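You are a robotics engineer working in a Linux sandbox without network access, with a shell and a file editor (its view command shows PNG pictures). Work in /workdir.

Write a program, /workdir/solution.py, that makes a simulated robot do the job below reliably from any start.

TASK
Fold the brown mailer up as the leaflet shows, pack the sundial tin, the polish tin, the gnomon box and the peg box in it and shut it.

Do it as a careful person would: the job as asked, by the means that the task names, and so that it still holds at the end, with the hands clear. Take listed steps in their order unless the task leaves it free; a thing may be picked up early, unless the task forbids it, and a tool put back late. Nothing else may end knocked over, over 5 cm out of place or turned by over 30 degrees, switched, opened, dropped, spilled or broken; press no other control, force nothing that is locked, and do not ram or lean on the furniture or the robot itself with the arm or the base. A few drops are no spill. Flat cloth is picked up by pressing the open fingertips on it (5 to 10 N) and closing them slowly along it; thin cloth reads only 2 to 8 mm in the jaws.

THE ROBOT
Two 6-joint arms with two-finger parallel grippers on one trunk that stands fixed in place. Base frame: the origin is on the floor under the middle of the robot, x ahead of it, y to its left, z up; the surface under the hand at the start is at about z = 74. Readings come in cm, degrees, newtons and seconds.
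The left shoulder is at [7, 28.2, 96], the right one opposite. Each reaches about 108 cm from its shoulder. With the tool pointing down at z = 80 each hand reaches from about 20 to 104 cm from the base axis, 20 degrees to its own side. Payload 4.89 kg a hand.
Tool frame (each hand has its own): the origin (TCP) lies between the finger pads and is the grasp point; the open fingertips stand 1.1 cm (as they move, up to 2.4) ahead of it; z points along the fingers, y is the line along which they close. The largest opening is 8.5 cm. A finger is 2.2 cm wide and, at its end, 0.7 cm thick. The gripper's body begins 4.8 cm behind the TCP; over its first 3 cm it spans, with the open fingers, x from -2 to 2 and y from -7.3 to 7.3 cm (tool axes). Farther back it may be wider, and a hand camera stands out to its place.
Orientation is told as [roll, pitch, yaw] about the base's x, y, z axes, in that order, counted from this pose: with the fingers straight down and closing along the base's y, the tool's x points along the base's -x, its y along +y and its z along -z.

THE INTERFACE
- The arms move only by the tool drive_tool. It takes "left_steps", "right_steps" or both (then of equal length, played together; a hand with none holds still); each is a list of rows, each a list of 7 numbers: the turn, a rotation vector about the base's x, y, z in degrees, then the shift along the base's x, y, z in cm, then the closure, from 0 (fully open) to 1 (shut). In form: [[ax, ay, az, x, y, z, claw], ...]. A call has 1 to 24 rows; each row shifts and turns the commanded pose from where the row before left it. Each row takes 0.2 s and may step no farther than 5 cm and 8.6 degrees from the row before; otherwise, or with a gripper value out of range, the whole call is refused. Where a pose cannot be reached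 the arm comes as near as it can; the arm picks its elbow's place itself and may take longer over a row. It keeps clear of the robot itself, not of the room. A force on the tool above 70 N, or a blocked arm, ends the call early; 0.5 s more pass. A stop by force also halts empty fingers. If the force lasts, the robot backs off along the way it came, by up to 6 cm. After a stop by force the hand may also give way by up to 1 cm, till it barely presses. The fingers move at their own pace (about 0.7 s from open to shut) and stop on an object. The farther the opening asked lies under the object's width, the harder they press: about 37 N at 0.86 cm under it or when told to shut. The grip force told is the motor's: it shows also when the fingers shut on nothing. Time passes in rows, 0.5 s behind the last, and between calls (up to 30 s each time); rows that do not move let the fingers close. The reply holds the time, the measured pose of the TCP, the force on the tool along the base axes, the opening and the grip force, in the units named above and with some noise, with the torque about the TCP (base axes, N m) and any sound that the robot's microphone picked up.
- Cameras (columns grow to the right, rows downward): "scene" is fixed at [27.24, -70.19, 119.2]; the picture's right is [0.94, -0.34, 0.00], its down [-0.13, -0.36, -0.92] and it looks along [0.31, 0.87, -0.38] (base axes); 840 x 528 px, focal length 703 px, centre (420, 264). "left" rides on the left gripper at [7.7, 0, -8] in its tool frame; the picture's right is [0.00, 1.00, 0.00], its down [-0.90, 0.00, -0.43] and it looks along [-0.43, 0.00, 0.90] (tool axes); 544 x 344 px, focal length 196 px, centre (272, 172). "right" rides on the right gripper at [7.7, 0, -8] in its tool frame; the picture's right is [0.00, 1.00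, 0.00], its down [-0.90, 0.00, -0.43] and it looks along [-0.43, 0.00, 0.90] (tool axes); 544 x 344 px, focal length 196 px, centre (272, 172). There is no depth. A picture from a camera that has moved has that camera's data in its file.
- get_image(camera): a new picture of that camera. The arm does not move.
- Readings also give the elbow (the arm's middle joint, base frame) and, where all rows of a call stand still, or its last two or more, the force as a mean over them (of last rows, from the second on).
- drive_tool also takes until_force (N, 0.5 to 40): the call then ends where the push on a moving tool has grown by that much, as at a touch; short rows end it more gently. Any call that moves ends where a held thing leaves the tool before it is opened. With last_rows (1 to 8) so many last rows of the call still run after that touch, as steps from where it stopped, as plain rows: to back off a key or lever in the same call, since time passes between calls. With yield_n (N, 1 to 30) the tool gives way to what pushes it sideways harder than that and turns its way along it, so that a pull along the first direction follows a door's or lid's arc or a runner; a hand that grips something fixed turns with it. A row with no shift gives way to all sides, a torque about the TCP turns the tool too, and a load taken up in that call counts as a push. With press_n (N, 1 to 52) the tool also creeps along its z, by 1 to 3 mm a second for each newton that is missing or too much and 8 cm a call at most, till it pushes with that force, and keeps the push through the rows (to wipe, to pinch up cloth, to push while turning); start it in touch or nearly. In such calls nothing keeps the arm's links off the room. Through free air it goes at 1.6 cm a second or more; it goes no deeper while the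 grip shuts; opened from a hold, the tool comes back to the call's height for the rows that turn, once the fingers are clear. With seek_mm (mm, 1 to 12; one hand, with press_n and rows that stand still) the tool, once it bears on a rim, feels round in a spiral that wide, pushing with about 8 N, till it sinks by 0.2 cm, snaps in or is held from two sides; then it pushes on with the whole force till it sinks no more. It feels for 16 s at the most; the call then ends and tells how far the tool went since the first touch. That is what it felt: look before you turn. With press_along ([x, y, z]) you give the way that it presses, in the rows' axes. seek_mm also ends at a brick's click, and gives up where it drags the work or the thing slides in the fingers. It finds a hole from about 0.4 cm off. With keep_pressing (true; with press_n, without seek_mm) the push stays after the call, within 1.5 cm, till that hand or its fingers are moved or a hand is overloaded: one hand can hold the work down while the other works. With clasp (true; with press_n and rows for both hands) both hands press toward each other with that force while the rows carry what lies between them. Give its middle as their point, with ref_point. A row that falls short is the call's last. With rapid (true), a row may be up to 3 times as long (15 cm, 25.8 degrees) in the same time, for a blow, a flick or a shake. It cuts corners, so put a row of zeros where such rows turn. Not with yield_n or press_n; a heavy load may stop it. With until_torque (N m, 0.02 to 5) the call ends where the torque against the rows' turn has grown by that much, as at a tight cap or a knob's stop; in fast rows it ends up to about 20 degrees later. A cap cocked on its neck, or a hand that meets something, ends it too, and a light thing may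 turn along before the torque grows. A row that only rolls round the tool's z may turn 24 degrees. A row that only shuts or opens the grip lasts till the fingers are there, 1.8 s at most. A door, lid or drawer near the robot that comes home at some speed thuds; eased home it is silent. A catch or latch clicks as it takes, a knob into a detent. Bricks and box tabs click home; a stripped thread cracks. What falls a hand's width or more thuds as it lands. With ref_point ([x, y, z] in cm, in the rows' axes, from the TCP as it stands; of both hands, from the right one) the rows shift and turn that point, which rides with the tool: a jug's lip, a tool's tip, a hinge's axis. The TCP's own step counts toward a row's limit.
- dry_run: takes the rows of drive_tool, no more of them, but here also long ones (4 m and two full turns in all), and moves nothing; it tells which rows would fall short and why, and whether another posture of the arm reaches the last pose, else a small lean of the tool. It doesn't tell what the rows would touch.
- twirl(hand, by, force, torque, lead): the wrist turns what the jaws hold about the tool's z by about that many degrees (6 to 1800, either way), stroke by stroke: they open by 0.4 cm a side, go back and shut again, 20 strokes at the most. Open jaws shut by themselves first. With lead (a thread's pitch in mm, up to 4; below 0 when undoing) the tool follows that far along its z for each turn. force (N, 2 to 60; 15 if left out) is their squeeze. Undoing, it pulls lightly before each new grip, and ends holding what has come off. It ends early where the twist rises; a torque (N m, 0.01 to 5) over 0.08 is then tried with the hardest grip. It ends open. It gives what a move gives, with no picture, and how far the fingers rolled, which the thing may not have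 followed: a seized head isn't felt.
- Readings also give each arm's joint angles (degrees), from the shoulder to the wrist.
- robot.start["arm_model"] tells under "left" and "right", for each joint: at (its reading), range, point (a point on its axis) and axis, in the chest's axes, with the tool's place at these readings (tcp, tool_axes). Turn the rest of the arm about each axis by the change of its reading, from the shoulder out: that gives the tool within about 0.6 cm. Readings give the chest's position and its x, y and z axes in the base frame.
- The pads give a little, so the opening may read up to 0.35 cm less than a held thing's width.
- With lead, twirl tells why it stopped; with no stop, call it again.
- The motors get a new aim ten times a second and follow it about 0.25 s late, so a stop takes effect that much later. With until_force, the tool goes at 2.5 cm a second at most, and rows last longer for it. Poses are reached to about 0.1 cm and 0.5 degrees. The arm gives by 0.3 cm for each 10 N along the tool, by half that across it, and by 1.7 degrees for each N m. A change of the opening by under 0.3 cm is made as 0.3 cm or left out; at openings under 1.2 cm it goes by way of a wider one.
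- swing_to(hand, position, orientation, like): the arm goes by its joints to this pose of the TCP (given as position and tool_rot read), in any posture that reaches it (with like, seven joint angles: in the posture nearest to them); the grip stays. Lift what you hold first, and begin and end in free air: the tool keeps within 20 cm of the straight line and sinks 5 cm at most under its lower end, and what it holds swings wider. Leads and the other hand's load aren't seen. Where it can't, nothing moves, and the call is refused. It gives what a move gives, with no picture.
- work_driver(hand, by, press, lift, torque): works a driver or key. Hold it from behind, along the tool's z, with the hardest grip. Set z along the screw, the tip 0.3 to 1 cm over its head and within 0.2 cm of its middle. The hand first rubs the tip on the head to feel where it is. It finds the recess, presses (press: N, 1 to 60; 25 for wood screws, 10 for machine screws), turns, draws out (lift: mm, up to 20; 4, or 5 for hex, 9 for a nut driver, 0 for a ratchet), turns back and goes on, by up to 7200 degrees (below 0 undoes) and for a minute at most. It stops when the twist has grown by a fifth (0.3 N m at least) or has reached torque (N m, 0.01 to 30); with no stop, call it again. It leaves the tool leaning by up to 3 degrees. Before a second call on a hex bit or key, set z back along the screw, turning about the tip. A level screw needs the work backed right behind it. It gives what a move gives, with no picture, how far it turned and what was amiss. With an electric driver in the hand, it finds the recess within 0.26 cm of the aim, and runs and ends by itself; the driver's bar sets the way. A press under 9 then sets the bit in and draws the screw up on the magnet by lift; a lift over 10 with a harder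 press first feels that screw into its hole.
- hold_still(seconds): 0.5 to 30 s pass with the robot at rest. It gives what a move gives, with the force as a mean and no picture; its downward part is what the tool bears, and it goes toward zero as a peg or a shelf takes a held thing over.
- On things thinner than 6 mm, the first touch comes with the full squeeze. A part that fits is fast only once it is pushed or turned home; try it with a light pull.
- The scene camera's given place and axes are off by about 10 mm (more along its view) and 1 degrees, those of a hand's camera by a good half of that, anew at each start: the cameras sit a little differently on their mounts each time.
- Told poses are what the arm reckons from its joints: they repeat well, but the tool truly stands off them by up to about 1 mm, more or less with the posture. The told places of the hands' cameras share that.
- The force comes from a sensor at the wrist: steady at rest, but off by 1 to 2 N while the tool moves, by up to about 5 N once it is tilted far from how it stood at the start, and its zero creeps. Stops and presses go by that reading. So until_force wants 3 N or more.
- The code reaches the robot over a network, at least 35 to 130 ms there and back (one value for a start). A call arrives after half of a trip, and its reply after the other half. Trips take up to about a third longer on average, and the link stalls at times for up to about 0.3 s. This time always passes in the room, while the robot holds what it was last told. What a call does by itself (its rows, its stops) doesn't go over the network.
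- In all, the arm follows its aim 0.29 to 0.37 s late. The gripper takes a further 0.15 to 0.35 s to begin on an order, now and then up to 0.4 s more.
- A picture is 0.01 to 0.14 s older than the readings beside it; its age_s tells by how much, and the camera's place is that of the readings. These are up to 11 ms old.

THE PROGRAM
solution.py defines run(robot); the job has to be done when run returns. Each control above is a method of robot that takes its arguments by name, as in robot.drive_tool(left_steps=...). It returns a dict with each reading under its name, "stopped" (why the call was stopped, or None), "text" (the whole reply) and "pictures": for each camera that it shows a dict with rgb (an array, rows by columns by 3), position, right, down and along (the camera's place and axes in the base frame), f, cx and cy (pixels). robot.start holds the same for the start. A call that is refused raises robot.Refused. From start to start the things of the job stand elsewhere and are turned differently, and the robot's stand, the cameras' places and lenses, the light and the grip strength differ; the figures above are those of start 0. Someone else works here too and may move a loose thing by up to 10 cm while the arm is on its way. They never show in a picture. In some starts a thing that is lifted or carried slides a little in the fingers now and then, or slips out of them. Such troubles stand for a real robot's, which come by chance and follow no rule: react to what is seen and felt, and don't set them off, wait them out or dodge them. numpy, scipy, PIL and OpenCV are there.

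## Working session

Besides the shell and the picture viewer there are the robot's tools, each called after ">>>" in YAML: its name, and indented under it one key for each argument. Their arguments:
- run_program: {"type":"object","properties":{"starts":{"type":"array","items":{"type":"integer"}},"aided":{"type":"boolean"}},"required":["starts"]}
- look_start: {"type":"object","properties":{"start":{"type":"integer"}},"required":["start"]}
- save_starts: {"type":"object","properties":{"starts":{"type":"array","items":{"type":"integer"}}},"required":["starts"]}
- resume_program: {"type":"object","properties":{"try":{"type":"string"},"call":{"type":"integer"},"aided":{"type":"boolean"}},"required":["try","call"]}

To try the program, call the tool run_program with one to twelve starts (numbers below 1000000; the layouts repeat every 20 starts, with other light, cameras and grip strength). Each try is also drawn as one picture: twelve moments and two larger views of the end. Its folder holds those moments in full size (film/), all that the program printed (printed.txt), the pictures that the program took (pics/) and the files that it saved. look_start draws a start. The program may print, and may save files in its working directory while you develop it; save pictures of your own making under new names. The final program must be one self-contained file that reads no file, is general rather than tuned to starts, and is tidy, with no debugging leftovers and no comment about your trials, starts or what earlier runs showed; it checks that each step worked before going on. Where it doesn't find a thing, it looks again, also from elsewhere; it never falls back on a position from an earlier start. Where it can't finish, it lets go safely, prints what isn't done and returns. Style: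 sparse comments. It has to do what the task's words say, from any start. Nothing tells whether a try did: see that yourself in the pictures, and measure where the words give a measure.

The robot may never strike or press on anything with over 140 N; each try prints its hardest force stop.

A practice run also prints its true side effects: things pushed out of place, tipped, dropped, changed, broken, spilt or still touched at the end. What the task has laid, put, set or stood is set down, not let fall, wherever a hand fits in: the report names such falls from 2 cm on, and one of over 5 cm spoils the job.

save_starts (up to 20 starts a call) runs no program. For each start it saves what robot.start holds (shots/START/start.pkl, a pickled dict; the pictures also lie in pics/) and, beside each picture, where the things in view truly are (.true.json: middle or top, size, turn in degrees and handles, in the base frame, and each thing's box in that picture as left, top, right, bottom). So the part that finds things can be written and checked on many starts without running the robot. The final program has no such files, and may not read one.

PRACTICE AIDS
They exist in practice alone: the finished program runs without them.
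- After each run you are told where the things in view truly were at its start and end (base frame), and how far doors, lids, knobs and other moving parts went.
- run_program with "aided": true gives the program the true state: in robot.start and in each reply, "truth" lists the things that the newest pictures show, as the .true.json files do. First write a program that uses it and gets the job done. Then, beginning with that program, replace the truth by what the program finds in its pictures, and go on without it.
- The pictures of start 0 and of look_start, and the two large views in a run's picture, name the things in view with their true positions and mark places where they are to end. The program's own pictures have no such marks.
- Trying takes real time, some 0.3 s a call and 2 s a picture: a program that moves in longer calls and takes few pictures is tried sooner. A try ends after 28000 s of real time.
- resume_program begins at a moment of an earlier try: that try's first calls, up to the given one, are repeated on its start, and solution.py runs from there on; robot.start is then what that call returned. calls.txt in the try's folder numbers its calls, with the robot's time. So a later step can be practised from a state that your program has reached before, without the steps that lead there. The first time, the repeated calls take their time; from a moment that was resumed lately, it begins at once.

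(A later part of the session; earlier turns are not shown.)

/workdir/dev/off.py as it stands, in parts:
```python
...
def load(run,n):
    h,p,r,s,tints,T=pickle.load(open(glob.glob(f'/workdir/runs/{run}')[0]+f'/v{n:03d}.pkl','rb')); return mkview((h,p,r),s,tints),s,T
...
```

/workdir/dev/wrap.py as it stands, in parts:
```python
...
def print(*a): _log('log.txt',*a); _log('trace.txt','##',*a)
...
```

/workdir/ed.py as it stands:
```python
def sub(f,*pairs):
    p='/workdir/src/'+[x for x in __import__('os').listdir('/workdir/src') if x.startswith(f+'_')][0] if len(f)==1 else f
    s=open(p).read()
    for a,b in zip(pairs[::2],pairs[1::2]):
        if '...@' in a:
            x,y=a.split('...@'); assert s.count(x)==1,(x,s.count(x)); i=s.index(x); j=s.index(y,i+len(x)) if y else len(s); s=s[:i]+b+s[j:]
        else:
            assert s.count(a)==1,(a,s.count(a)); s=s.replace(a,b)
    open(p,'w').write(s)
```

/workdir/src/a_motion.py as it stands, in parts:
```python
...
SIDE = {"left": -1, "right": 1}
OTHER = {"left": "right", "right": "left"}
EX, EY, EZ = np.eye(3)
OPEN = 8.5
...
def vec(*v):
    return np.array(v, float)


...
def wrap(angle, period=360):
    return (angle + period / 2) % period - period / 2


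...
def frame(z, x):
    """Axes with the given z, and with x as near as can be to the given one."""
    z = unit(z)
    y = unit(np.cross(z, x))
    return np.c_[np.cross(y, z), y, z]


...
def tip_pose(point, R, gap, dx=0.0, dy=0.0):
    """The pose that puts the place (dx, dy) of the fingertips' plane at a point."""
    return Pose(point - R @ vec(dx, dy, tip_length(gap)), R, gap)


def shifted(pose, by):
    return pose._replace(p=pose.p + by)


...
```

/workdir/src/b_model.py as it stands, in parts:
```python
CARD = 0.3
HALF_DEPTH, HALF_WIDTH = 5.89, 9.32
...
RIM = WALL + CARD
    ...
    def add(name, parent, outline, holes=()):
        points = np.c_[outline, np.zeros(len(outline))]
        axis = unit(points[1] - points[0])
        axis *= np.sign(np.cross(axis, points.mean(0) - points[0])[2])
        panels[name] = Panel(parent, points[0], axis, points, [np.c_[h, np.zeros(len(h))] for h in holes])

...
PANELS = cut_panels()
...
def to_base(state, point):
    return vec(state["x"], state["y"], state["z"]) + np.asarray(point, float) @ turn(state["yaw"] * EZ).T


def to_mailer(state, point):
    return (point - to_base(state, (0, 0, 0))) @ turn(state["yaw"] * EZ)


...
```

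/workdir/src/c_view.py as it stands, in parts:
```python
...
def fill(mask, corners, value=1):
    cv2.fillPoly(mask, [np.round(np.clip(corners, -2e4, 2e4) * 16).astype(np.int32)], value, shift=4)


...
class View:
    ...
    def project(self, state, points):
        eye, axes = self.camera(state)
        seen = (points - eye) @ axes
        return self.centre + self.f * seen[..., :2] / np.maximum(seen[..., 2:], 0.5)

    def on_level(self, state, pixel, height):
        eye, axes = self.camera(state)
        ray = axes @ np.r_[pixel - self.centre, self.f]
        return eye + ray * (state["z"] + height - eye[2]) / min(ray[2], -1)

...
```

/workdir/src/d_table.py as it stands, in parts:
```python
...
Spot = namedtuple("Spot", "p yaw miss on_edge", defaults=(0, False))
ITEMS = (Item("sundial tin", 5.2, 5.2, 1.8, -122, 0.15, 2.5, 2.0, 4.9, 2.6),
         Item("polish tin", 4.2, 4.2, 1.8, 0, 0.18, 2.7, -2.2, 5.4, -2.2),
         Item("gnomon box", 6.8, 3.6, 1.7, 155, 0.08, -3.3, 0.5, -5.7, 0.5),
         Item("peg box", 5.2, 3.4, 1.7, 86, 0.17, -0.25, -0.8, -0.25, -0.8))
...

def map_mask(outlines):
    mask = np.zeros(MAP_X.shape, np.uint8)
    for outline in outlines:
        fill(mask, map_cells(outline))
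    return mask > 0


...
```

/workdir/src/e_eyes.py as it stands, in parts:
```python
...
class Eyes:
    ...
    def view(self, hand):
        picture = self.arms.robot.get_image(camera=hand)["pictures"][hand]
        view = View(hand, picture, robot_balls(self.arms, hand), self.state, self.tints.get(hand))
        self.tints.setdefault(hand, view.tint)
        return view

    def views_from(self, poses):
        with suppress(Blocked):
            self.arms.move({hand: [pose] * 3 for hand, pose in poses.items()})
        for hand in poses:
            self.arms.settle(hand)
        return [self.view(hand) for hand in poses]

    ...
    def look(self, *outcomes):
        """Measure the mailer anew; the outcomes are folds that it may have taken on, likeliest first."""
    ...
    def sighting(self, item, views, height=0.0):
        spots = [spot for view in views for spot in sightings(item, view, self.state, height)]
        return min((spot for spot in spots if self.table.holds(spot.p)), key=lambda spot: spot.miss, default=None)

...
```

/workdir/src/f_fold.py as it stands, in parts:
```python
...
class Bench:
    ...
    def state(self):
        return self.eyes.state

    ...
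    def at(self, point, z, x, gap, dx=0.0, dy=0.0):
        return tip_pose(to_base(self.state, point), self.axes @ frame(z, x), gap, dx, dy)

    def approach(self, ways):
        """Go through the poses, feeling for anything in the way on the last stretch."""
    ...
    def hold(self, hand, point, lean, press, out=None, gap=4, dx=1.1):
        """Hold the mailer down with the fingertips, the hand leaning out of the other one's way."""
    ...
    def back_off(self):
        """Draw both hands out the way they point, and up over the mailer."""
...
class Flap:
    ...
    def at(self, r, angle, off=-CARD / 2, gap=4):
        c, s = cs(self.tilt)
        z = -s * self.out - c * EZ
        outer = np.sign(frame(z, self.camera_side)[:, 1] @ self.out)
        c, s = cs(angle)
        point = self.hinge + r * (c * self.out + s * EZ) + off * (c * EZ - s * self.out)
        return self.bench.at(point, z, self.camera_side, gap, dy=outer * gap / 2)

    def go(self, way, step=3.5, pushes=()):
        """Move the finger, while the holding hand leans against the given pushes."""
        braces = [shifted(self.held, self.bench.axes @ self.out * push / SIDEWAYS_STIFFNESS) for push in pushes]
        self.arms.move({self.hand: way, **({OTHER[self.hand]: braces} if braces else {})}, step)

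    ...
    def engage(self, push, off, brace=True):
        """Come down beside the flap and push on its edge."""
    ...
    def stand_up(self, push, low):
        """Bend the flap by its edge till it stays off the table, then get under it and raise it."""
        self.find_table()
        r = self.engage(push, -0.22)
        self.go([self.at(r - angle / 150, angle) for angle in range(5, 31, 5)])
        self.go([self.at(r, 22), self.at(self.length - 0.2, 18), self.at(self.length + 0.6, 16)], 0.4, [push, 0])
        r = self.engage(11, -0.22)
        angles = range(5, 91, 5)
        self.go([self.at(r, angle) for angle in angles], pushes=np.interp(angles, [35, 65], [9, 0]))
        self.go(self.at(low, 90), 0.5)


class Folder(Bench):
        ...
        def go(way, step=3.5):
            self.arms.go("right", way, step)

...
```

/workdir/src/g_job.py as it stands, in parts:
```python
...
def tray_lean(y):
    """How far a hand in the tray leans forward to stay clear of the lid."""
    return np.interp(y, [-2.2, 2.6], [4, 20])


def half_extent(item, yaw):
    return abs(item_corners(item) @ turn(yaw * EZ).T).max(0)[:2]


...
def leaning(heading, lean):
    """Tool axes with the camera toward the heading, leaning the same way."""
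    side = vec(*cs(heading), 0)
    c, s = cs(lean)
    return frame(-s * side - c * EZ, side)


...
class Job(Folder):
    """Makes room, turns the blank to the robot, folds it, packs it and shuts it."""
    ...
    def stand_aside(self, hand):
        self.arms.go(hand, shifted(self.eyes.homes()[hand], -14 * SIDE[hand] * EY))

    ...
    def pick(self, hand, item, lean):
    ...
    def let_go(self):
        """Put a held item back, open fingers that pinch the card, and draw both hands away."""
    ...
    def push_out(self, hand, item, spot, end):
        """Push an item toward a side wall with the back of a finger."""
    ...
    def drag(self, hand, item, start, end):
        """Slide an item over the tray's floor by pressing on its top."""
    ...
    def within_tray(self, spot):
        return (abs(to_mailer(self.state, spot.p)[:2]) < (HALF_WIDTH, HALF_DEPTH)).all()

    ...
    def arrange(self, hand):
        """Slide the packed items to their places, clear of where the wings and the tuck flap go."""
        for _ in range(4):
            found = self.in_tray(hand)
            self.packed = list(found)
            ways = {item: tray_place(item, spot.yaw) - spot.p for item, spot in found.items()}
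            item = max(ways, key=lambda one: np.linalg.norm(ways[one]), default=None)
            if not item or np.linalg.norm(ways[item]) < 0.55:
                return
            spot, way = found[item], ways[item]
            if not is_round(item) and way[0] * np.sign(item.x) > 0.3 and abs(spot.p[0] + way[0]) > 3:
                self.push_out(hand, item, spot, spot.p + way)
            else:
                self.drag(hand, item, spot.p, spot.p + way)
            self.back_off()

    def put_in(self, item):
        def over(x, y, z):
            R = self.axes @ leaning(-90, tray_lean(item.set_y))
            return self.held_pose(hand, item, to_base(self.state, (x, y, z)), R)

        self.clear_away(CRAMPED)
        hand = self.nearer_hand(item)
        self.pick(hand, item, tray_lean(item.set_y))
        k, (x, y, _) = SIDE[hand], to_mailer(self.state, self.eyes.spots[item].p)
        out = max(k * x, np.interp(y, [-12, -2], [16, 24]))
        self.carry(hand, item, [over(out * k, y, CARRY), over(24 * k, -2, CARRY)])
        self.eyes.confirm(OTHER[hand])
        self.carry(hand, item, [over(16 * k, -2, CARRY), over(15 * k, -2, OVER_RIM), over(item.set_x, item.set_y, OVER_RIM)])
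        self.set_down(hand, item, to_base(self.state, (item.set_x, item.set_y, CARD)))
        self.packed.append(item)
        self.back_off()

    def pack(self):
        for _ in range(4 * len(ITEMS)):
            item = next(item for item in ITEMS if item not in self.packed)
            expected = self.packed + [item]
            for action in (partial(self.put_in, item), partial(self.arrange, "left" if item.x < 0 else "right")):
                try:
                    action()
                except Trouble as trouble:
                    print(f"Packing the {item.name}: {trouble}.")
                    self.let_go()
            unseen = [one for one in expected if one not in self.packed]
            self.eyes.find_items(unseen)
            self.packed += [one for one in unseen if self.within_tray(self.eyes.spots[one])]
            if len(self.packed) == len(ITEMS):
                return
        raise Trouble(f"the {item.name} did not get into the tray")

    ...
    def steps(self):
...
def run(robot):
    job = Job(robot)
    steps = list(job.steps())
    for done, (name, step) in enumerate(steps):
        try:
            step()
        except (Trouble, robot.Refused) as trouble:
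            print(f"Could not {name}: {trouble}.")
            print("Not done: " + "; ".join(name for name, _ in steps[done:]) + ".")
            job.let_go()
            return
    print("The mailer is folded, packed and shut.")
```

```bash
cd /workdir; cp -r src dev/src_049; for s in 29 32 38; do ./G 049_start$s trace | sed -n '/STEP 1 /,/STEP 2 /p' | sed -n '/ hold /,$p' | grep "hold\|find_table\|hinge\|engage\|stand_up\|Folding\|look" | sed 's/|l\[[^]]*\]//' | cut -c1-130 | head -34; echo; done; ./G 049_start24 trace | sed -n '/STEP 9 /,/missed/p' | cut -c1-150;  ./G 049_start24 trace | sed -n '/missed/,$p' | grep "sight sun" | head -3
```

```text
170 c92 hold  F[1 -4 32] g4.0 G6 
181 c96 find_table |r[3.04 27. 0.24] F[0 0 3] g4.0 
181 hinge [3. 23.16 0.11]
182 c97 engage |r[3.07 26.78 0.88] F[-1 0 0] g4.0 
184 c98 engage |r[3. 26.8 0.27] F[1 1 0] g4.0 
186 c99 engage  F[-1 -7 32] g4.12 G6 |r[2.97 25.92 0.53] F[0 3 4] g4.04 G2 
187 c100 engage  F[-1 -7 32] g4.12 G6 |r[2.98 25.68 0.52] F[0 3 3] g4.04 
188 c101 engage  F[-1 -7 32] g4.12 G6 |r[2.99 25.35 0.48] F[0 3 4] g4.04 
189 c102 engage  F[-1 -7 32] g4.12 G6 |r[3. 24.99 0.51] F[0 2 4] g4.04 
190 c103 engage  F[-1 -8 32] g4.12 G6 |r[2.99 24.7 0.53] F[0 3 3] g4.04 
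191 c104 engage  F[-1 -7 32] g4.12 G6 |r[2.98 24.44 0.51] F[0 3 4] g4.04 
194 c105 stand_up |r[2.99 23.57 1.62] F[0 0 0] g4.0 
197 c106 stand_up  F[1 -1 30] g4.12 G6 |r[3.02 26.67 1.84] F[0 -1 -1] g4.0 
198 c107 engage |r[3.04 26.85 0.86] F[0 0 0] g4.0 
200 c108 engage |r[3.04 26.87 0.26] F[0 0 2] g4.0 
202 c109 engage  F[-1 -7 32] g4.12 G6 |r[3.03 26.22 0.37] F[-1 13 0] g4.12 G6 tuck=2 
206 c110 stand_up  F[0 -1 30] g4.12 G6 |r[3.01 21.3 5.07] F[0 1 -1] g4.0 tuck=13 
208 c111 stand_up |r[3.05 21.26 2.95] F[0 0 -1] g4.0 
212 ## Folding the back: the tuck flap did not come up.
219 ## look c118 [0.98, 0.98] (42.1,0.1,-88.9) err(-0.00,-0.05,0.1) tuck12/13
230 c121 hold  F[-2 -6 36] g4.16 G8 
242 c125 find_table |r[2.96 26.95 0.26] F[1 0 5] g4.08 tuck=8 
242 hinge [3. 23.16 0.18]
242 c126 engage |r[2.98 26.83 0.87] F[0 1 -1] g4.08 tuck=10 
244 c127 engage |r[2.97 26.83 0.32] F[0 1 0] g4.08 
247 c128 engage  F[0 -15 37] g4.16 G12 |r[2.9 26.05 0.56] F[-2 8 1] g4.16 G5 tuck=13 
248 c129 engage  F[0 -15 37] g4.16 G11 |r[2.93 25.98 0.68] F[-2 15 2] g4.24 G8 tuck=15 
250 c130 stand_up |r[2.94 25.1 2.63] F[-1 10 2] g4.2 G5 tuck=39 
252 c131 stand_up  F[1 -3 35] g3.96 G8 |r[2.93 26.66 1.91] F[-1 -1 0] g4.08 tuck=16 
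253 c132 engage |r[2.93 26.85 0.92] F[0 0 0] g4.08 
255 c133 engage |r[2.93 26.85 0.39] F[0 0 1] g4.08 tuck=13 
257 c134 engage  F[0 -8 37] g3.96 G7 |r[2.92 26.05 0.5] F[0 6 1] g4.12 G3 
258 c135 engage  F[0 -8 37] g3.96 G7 |r[2.92 25.97 0.59] F[1 10 2] g4.2 G6 tuck=15 
263 c136 stand_up  F[0 -3 36] g3.92 G7 |r[2.95 21.5 4.92] F[1 6 -2] g4.12 G2 tuck=87 

174 c88 hold  F[-1 -5 30] g4.25 G7 
186 c92 find_table |r[2.93 27.01 0.21] F[1 -1 4] g4.01 
186 hinge [3. 23.16 0.22]
187 c93 engage |r[2.89 26.86 0.83] F[0 0 0] g4.01 
189 c94 engage |r[2.92 26.85 0.22] F[0 0 0] g4.01 
191 c95 engage  F[-2 -12 30] g4.32 G10 |r[2.91 25.88 0.49] F[0 2 3] g4.08 
192 c96 engage  F[-1 -12 30] g4.32 G10 |r[2.9 25.63 0.47] F[0 2 3] g4.08 
194 c97 engage  F[-1 -12 30] g4.32 G10 |r[2.91 25.35 0.49] F[0 2 3] g4.08 
195 c98 engage  F[-1 -12 30] g4.32 G10 |r[2.87 25.02 0.48] F[0 2 4] g4.08 
196 c99 engage  F[-1 -12 30] g4.32 G10 |r[2.89 24.77 0.5] F[1 2 3] g4.08 
197 c100 engage  F[-1 -12 30] g4.32 G10 |r[2.85 24.41 0.49] F[-1 2 3] g4.08 
199 c101 stand_up |r[2.86 23.55 1.66] F[0 0 0] g4.01 
202 c102 stand_up  F[-1 -3 30] g4.2 G5 |r[2.9 26.67 1.85] F[0 0 0] g4.01 
203 c103 engage |r[2.91 26.85 0.92] F[0 0 1] g4.01 
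205 c104 engage |r[2.9 26.77 0.22] F[0 0 0] g4.01 
208 c105 engage  F[-1 -10 31] g4.37 G10 |r[2.88 26.17 0.4] F[-2 11 0] g4.27 G6 tuck=2 
212 c106 stand_up  F[-1 -2 30] g4.15 G5 |r[2.85 21.31 5.2] F[0 0 1] g4.01 tuck=5 
214 c107 stand_up |r[2.87 21.29 2.91] F[0 0 0] g4.01 
219 ## Folding the back: the tuck flap did not come up.
225 ## look c114 [0.97, 0.96] (55.1,-3.7,-88.8) err(-0.02,0.01,0.2) tuck4/5
237 c117 hold  F[-1 -5 33] g4.2 G8 
248 c121 find_table |r[2.99 26.85 0.18] F[1 0 5] g4.03 
248 hinge [3. 23.16 0.06]
249 c122 engage |r[2.99 26.74 0.78] F[0 -1 0] g4.03 
252 c123 engage |r[3.01 26.76 0.22] F[0 0 3] g4.03 
255 c124 engage  F[-2 -16 33] g4.44 G11 |r[3.02 26.03 0.22] F[0 12 2] g4.32 G6 
256 c125 engage  F[-2 -16 33] g4.44 G11 |r[3.02 25.99 0.24] F[-1 15 1] g4.39 G8 
258 c126 stand_up |r[3.02 25.31 2.58] F[0 13 3] g4.37 G7 tuck=33 
261 c127 stand_up  F[2 -4 31] g4.15 G4 |r[2.98 26.54 1.72] F[0 -1 0] g4.03 tuck=13 
263 c128 engage |r[2.99 26.75 0.7] F[0 0 0] g4.03 
265 c129 engage |r[2.95 26.76 0.23] F[0 0 3] g4.03 tuck=9 
268 c130 engage  F[-2 -13 33] g4.37 G11 |r[2.93 26.02 0.24] F[-2 10 2] g4.27 G5 
272 c131 stand_up  F[-2 -5 32] g4.15 G5 |r[2.92 21.33 4.83] F[-1 6 -2] g4.2 G3 tuck=88 
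274 c132 stand_up |r[2.93 21.3 3.02] F[0 4 3] g4.15 G2 

116 c66 hold  F[-1 -7 33] g4.13 G12 
126 c70 find_table |r[2.98 26.95 0.29] F[1 -1 5] g4.1 
126 hinge [3. 23.16 0.2]
128 c71 engage |r[3.04 26.88 0.79] F[1 0 -1] g4.06 
130 c72 engage |r[3.04 26.91 0.29] F[0 -1 2] g4.06 
132 c73 engage  F[-2 -11 34] g4.33 G10 |r[3.02 26.17 0.38] F[-1 10 -1] g4.21 G5 
134 c74 stand_up |r[3.01 25.5 2.73] F[-1 11 1] g4.25 G6 tuck=28 
136 c75 stand_up  F[1 -1 30] g4.17 G5 |r[3.04 26.64 1.82] F[1 0 -1] g4.06 tuck=10 
137 c76 engage |r[2.98 26.83 0.83] F[0 0 0] g4.06 
139 c77 engage |r[3.03 26.84 0.3] F[0 1 1] g4.06 
141 c78 engage  F[-1 -11 34] g4.33 G10 |r[3.04 26.09 0.41] F[0 9 0] g4.17 G4 
142 c79 engage  F[-1 -11 34] g4.33 G10 |r[3.04 26.08 0.43] F[0 10 0] g4.21 G5 
146 c80 stand_up  F[0 -2 32] g4.17 G5 |r[3.07 21.45 4.95] F[0 4 -1] g4.13 tuck=87 
148 c81 stand_up |r[2.98 21.45 3.02] F[0 4 2] g4.13 G3 tuck=85 
164 c87 hold  F[-2 -2 28] g4.37 G12 
204 ## look c98 [0.95, 0.94] (49.6,-0.2,-90.5) err(0.09,-0.03,0.5) back68/69 tuck2/5

791 ## STEP 9 c328 pack the tins and the boxes
794 c329 stand_aside |l[-30.17 -2.6 25.98] F[0 0 1] g8.48 
796 c330 pick |r[45.32 -3.56 24.93] F[1 0 0] g8.5 
798 c331 views_from |r[45.25 -3.55 9.98] F[1 0 0] g8.5 
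798 sight sundial tin 1 (([56.99, -44.99, 74.]), 0.14) (err, ([-0.01, 0.01, 0.]), -41)
800 c333 approach |r[45.26 -3.44 4.57] F[2 -1 0] g7.42 
802 c334 approach |r[45.29 -3.39 1.45] F[2 0 2] g7.42 
805 c335 pick |r[45.28 -3.26 0.62] F[2 -1 0] g4.77 
807 c336 pick |r[45.27 -3.46 1.25] F[2 0 0] g7.49 
807 ## Packing the sundial tin: the fingers missed the sundial tin.
813 sight sundial tin 2 (([54.87, -38.47, 74.]), 0.45) (err, ([-0.13, -0.77, 0.]), -28)
818 sight sundial tin 1 (([54.91, -37.28, 74.3]), 0.25) (err, ([-0.09, 0.42, 0.3]), -33)
818 sight sundial tin 0 None None
```

```bash
cd /workdir && cat > dev/eng.py <<'E'
import sys,glob,re
for d in sorted(glob.glob(f'runs/{sys.argv[1]}')):
    o=[];cur=[]
    for l in open(d+'/trace.txt'):
        w=l.split()
        if len(w)>2 and w[2]=='engage':
            if 'stopped' in l: continue
            f=re.findall(r'F\[\s*(-?\d+)\s+(-?\d+)\s+(-?\d+)',l); cur.append(f)
        elif cur: o.append(f'{len(cur)-2}(z{min(int(q[2]) for q in cur[1])})'); cur=[]
    print(d[5:],*o)
E
python3 dev/eng.py '04[679]*'
```

```text
046_start0 1(z1) 1(z1) 2(z0) 3(z2) 2(z7) 4(z4) 2(z4) 4(z5)
046_start1 1(z0) 2(z1) 4(z2) 3(z2) 2(z6) 6(z6) 2(z4) 5(z6)
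046_start3 1(z0) 2(z1) 2(z0) 3(z2) 3(z6) 5(z2) 2(z6) 5(z4)
046_start5 2(z1) 2(z1) 2(z0) 3(z1) 2(z2) 5(z3) 2(z4) 4(z3)
046_start6 1(z4) 1(z3) 2(z2) 3(z2) 2(z7) 3(z5) 2(z5) 4(z3)
046_start7 1(z3) 2(z2) 2(z4) 3(z3) 2(z7) 4(z6) 2(z7) 5(z5)
047_start1 1(z1) 2(z2) 4(z0) 3(z3) 2(z6) 5(z7) 2(z7) 4(z6)
047_start10 2(z2) 2(z3) 2(z0) 2(z2) 3(z7) 6(z6) 1(z7) 4(z4)
047_start11 1(z2) 1(z2) 3(z3) 3(z2) 2(z7) 3(z3) 2(z4) 3(z1)
047_start14 2(z1) 2(z2) 2(z1) 2(z2) 2(z4) 4(z6) 2(z4) 4(z5)
047_start15 1(z0) 2(z0) 2(z0) 2(z2) 2(z6) 5(z6) 1(z6) 3(z4)
047_start3 1(z2) 1(z2) 3(z2) 3(z2) 2(z4) 4(z4) 2(z4) 4(z4)
047_start7 1(z5) 1(z4) 2(z2) 3(z3) 2(z7) 5(z5) 2(z7) 5(z4)
047_start8
049_start22 2(z2) 2(z2) 4(z2) 4(z1) 2(z6) 5(z3) 2(z7) 5(z6)
049_start24 1(z2) 1(z2) 3(z2) 4(z1) 2(z5) 5(z3) 3(z7) 4(z6)
049_start28 2(z4) 2(z3) 3(z2) 3(z4) 2(z4) 4(z4) 2(z8) 4(z6)
049_start29 6(z0) 1(z2) 2(z0) 2(z1) 2(z0) 3(z1) 2(z8) 5(z4) 2(z8) 4(z3)
049_start32 6(z0) 1(z0) 2(z3) 1(z3) 2(z0) 3(z1) 2(z6) 4(z4) 2(z6) 4(z4)
049_start33 1(z2) 1(z2) 2(z1) 3(z2) 2(z4) 4(z2) 2(z4) 5(z4)
049_start36 2(z1) 2(z2) 2(z2) 3(z1) 2(z6) 5(z4) 2(z6) 4(z2)
049_start37 1(z1) 2(z1) 5(z1) 3(z2) 2(z5) 4(z6) 2(z7) 4(z6)
049_start38 1(z2) 2(z1) 3(z0) 3(z2) 2(z6) 4(z3) 2(z3) 4(z2)
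049_start39 2(z2) 2(z2) 2(z2) 3(z2) 2(z6) 4(z4) 2(z7) 5(z5)
```

```bash
cd /workdir && cat > dev/q.py <<'E'
exec(open('/workdir/dev/off.py').read())
from multiprocessing import Pool
def colour_depth(item, view):
    hue = np.degrees(np.arctan2(view.yellow, view.warm))
    return np.hypot(view.warm, view.yellow) * (abs(wrap(hue - item.hue)) < 25) * (view.light > 0.08)
def one(d):
    L=open(d+'/trace.txt').read().split('\n'); out=[]
    for i,l in enumerate(L[:-1]):
        if 'views_from' in l and 'sight sundial tin 1' in L[i+1] and 'sight polish tin 1' in L[i+2]:
            n=int(l.split()[1][1:])+1; v,s,T=load(d.split('/')[-1],n)
            m=np.zeros(v.shape,np.uint8); fill(m,v.project(s,to_base(s,PANELS['floor'].outline+2*EZ)))
            for it in ITEMS:
                k=(colour_depth(it,v)>it.depth)&(m>0)&v.clear
                t=T.get(it.name); inside=t is not None and (abs(to_mailer(s,vec(*t['centre']))[:2])<(9,6)).all()
                k2=ndimage.binary_opening(k,np.ones((2,2)))
                e=0
                if inside and k2.any():
                    r,c=np.nonzero(k2); e=np.linalg.norm((v.on_level(s,vec(c.mean(),r.mean()),1.8)-t['centre'])[:2])
                out.append((it.name,inside,k.sum(),k2.sum(),e,d[-8:],n))
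    return out
R=sum(Pool(4).map(one,sorted(glob.glob('/workdir/runs/04[679]*'))),[])
for it in ITEMS:
    for ins in (0,1):
        a=np.array([r[2:5] for r in R if r[0]==it.name and r[1]==ins])
        if len(a): print(it.name,ins,len(a),*np.percentile(a,[0,5,50,95,100],axis=0).T)
E
python3 dev/q.py
```

```text
sundial tin 0 25 [0. 0. 0. 0. 0.] [0. 0. 0. 0. 0.] [0. 0. 0. 0. 0.]
sundial tin 1 206 [682.   734.25 786.   865.   884.  ] [681.  733.5 786.  865.  884. ] [0.   0.02 0.09 0.19 0.22]
polish tin 0 87 [ 0.  0.  0.  9. 19.] [ 0.   0.   0.   5.4 16. ] [0. 0. 0. 0. 0.]
polish tin 1 144 [477.  692.3 758.  814.  864. ] [470.  690.  754.  810.1 847. ] [0.01 0.03 0.11 0.21 0.42]
gnomon box 0 132 [0. 0. 0. 0. 0.] [0. 0. 0. 0. 0.] [0. 0. 0. 0. 0.]
gnomon box 1 99 [406.  456.8 507.  540.1 558. ] [406.  455.9 506.  539.1 558. ] [0.11 0.2  0.32 0.41 0.46]
peg box 0 204 [  0.    0.   19.  230.4 298. ] [  0.    0.    6.  117.7 162. ] [0. 0. 0. 0. 0.]
peg box 1 27 [591.  604.1 715.  920.2 975. ] [571.  576.3 646.  791.3 816. ] [0.12 0.23 0.67 1.4  1.8 ]
```

```bash
cd /workdir && sed -i 's/>it.depth)/>2*it.depth)/' dev/q.py && python3 dev/q.py
```

```text
sundial tin 0 25 [0. 0. 0. 0. 0.] [0. 0. 0. 0. 0.] [0. 0. 0. 0. 0.]
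sundial tin 1 206 [460. 606. 698. 783. 805.] [454.   588.25 690.   778.5  804.  ] [0.01 0.03 0.13 0.23 0.4 ]
polish tin 0 87 [0. 0. 0. 0. 0.] [0. 0. 0. 0. 0.] [0. 0. 0. 0. 0.]
polish tin 1 144 [319.   491.4  631.   690.85 723.  ] [314.  488.6 631.  687.7 723. ] [0.   0.03 0.1  0.31 0.84]
gnomon box 0 132 [0. 0. 0. 0. 0.] [0. 0. 0. 0. 0.] [0. 0. 0. 0. 0.]
gnomon box 1 99 [400.  450.  502.  535.3 555. ] [400.  448.9 502.  534.4 555. ] [0.11 0.2  0.33 0.41 0.47]
peg box 0 204 [ 0.    0.    2.   32.85 54.  ] [ 0.  0.  0. 14. 33.] [0. 0. 0. 0. 0.]
peg box 1 27 [424.  454.8 513.  559.8 570. ] [415.  449.3 493.  530.6 558. ] [0.05 0.1  0.26 0.54 0.86]
```

```bash
cd /workdir && cat > dev/q.py <<'E'
import sys; sys.path.insert(0,'/workdir')
from ed import sub
sub('d',
'''def patches(item, view):...@    for least in''','''def colour_depth(item, view):
    hue = np.degrees(np.arctan2(view.yellow, view.warm))
    return np.hypot(view.warm, view.yellow) * (abs(wrap(hue - item.hue)) < 25) * (view.light > 0.08)


def patches(item, view):
    """How far each patch of the item's colour reaches in the picture, all round the compass."""
    depth = colour_depth(item, view)
''',
'''def map_mask(outlines):''','''def glimpse(item, view, state):
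    """Where the item's colour shows in the tray, even if it lies aslant or partly hidden."""
    tray = np.zeros(view.shape, np.uint8)
    fill(tray, view.project(state, to_base(state, PANELS["floor"].outline + item.height * EZ)))
    rows, columns = np.nonzero((colour_depth(item, view) > 2 * item.depth) & view.clear & (tray > 0))
    if len(rows) < 150:
        return None
    return Spot(view.on_level(state, vec(columns.mean(), rows.mean()), CARD + item.height), state["yaw"] + 90)


def map_mask(outlines):''')
sub('f','r = self.engage(push, -0.22)','r = self.engage(push, -0.29)','r = self.engage(11, -0.22)','r = self.engage(11, -0.25)')
sub('g',
'''    def drag(self, hand, item, start, end):...@    def arrange(''','''    def drag(self, hand, item, spot, way):
        """Slide an item over the tray's floor by pressing on its top."""
        def pose(point, z):
            R = self.axes @ leaning(-90, tray_lean(max(start[1], end[1])))
            return tip_pose(to_base(self.state, (*point, z)), R, 1.3, 1.1)

        start, top = np.clip(spot.p, (-6, -3.3), (6, 3.2)), CARD + item.height
        end = start + way
        self.approach({hand: [pose(start, z) for z in (20, RIM + 2, RIM)]})
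        if self.arms.go(hand, pose(start, top + 0.3), 0.25, until_force=4):
            top += (self.arms.goal[hand].p - pose(start, top).p)[2]
        self.arms.go(hand, pose(start, top - 0.3), 0.12)
        self.arms.go(hand, pose(end, top - 0.3), 0.25)
        self.arms.go(hand, pose(end, top + 1), 0.3)

    def within(self, spot, x, y):
        return (abs(to_mailer(self.state, spot.p)[:2]) < (x, y)).all()

    def in_tray(self, hand):
        """The items seen in the tray, each with its place and turn in the mailer's frame."""
        self.eyes.look()
        self.stand_aside(OTHER[hand])
        found = {}
        for aside in (0, 5, -5):
            views = self.eyes.views_from({hand: self.at((aside, 4, 26), -EZ, -EY, OPEN)})
            for item in ITEMS:
                for spot in (self.eyes.sighting(item, views, CARD), glimpse(item, views[0], self.state)):
                    if spot and self.within(spot, HALF_WIDTH, HALF_DEPTH):
                        found.setdefault(item, Spot(to_mailer(self.state, spot.p)[:2], spot.yaw - self.state["yaw"]))
            if all(item in found for item in self.packed):
                break
        return found

''',
'''self.push_out(hand, item, spot, spot.p + way)''','''self.push_out(hand, item, spot, way)''',
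'''self.drag(hand, item, spot.p, spot.p + way)''','''self.drag(hand, item, spot, way)''',
'''    def push_out(self, hand, item, spot, end):...@    def drag(''','''    def push_out(self, hand, item, spot, way):
        """Push an item toward a side wall with the back of a finger."""
        def pose(along, z):
            x = spot.p[0] + np.sign(way[0]) * (along - half_extent(item, spot.yaw)[0] - 1.25)
            return tip_pose(to_base(self.state, (x, spot.p[1], z)), self.axes @ leaning(-90, tray_lean(spot.p[1])), 0)

        self.approach({hand: [pose(-0.5, z) for z in (20, RIM + 1, 3, 1)]})
        self.arms.go(hand, [pose(abs(way[0]), 1), pose(abs(way[0]) - 0.5, 1)], 0.2)

''',
'''    def put_in(self, item):''','''    def pull_clear(self, hand, item):
        """Drag an item away from the mailer, so that the fingers fit round it."""
        spot, k = self.eyes.spots[item], SIDE[hand]
        x, y, _ = to_mailer(self.state, spot.p)
        way = self.axes @ EX * (23 * k - x)
        self.hold(hand, (x + 0.7 * k, y, item.width if spot.on_edge else item.height), 25, 0.5, gap=1.3)
        self.arms.go(hand, shifted(self.arms.goal[hand], way), 0.4)
        self.eyes.spots[item] = spot._replace(p=spot.p + way)
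        self.back_off()

    def put_in(self, item):''',
'''        self.pick(hand, item, tray_lean(item.set_y))
''','''        if self.within(self.eyes.spots[item], 19, 14):
            self.pull_clear(hand, item)
        self.pick(hand, item, tray_lean(item.set_y))
''',
'''if self.within_tray(self.eyes.spots[one])]''','''if self.within(self.eyes.spots[one], HALF_WIDTH, HALF_DEPTH)]''',
'''        except (Trouble, robot.Refused) as trouble:
            print(f"Could not {name}: {trouble}.")
            print("Not done: " + "; ".join(name for name, _ in steps[done:]) + ".")
            job.let_go()
''','''        except Exception as trouble:
            print(f"Could not {name}: {trouble}.")
            print("Not done: " + "; ".join(name for name, _ in steps[done:]) + ".")
            with suppress(robot.Refused):
                job.let_go()
''')
E
python3 dev/q.py && cat > dev/extra.py <<'E'
# fault injection: drop an item on the way into the tray
_carry=Job.carry; _done=set()
def carry(s,hand,item,way):
    seed=int(abs(s.arms.robot.start['right_position'][0]*1000+s.arms.robot.start['left_position'][1]*77)); rng=np.random.default_rng(seed)
    xs=rng.choice([13,11,10,9,8,6.5,4.5],4); which=rng.choice(4,2,replace=False); i=ITEMS.index(item)
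    if len(way)==3 and way[-1].p[2]>s.state['z']+7 and i in which and i not in _done:
        _done.add(i); k=SIDE[hand]; part=(15-xs[i])/abs(15*k-item.set_x); mid=way[1]._replace(p=way[1].p+part*(way[2].p-way[1].p))
        _carry(s,hand,item,way[:2]+[mid]); print('DROP',item.name,xs[i]); s.arms.go(hand,[mid._replace(gap=item.width+.6)]*5+[mid]*4); way=way[2:]
    _carry(s,hand,item,way)
Job.carry=carry
E
./B
```

```text
(no output)
```

```bash
cd /workdir && ls runs | tail -3 && grep -c "pull_clear\|glimpse" solution.py && tail -12 solution.py | cut -c1-160
```

```text
049_start37
049_start38
049_start39
4
LAST=99
RESUME=None
# fault injection: drop an item on the way into the tray
_carry=Job.carry; _done=set()
def carry(s,hand,item,way):
    seed=int(abs(s.arms.robot.start['right_position'][0]*1000+s.arms.robot.start['left_position'][1]*77)); rng=np.random.default_rng(seed)
    xs=rng.choice([13,11,10,9,8,6.5,4.5],4); which=rng.choice(4,2,replace=False); i=ITEMS.index(item)
    if len(way)==3 and way[-1].p[2]>s.state['z']+7 and i in which and i not in _done:
        _done.add(i); k=SIDE[hand]; part=(15-xs[i])/abs(15*k-item.set_x); mid=way[1]._replace(p=way[1].p+part*(way[2].p-way[1].p))
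        _carry(s,hand,item,way[:2]+[mid]); print('DROP',item.name,xs[i]); s.arms.go(hand,[mid._replace(gap=item.width+.6)]*5+[mid]*4); way=way[2:]
    _carry(s,hand,item,way)
Job.carry=carry
```

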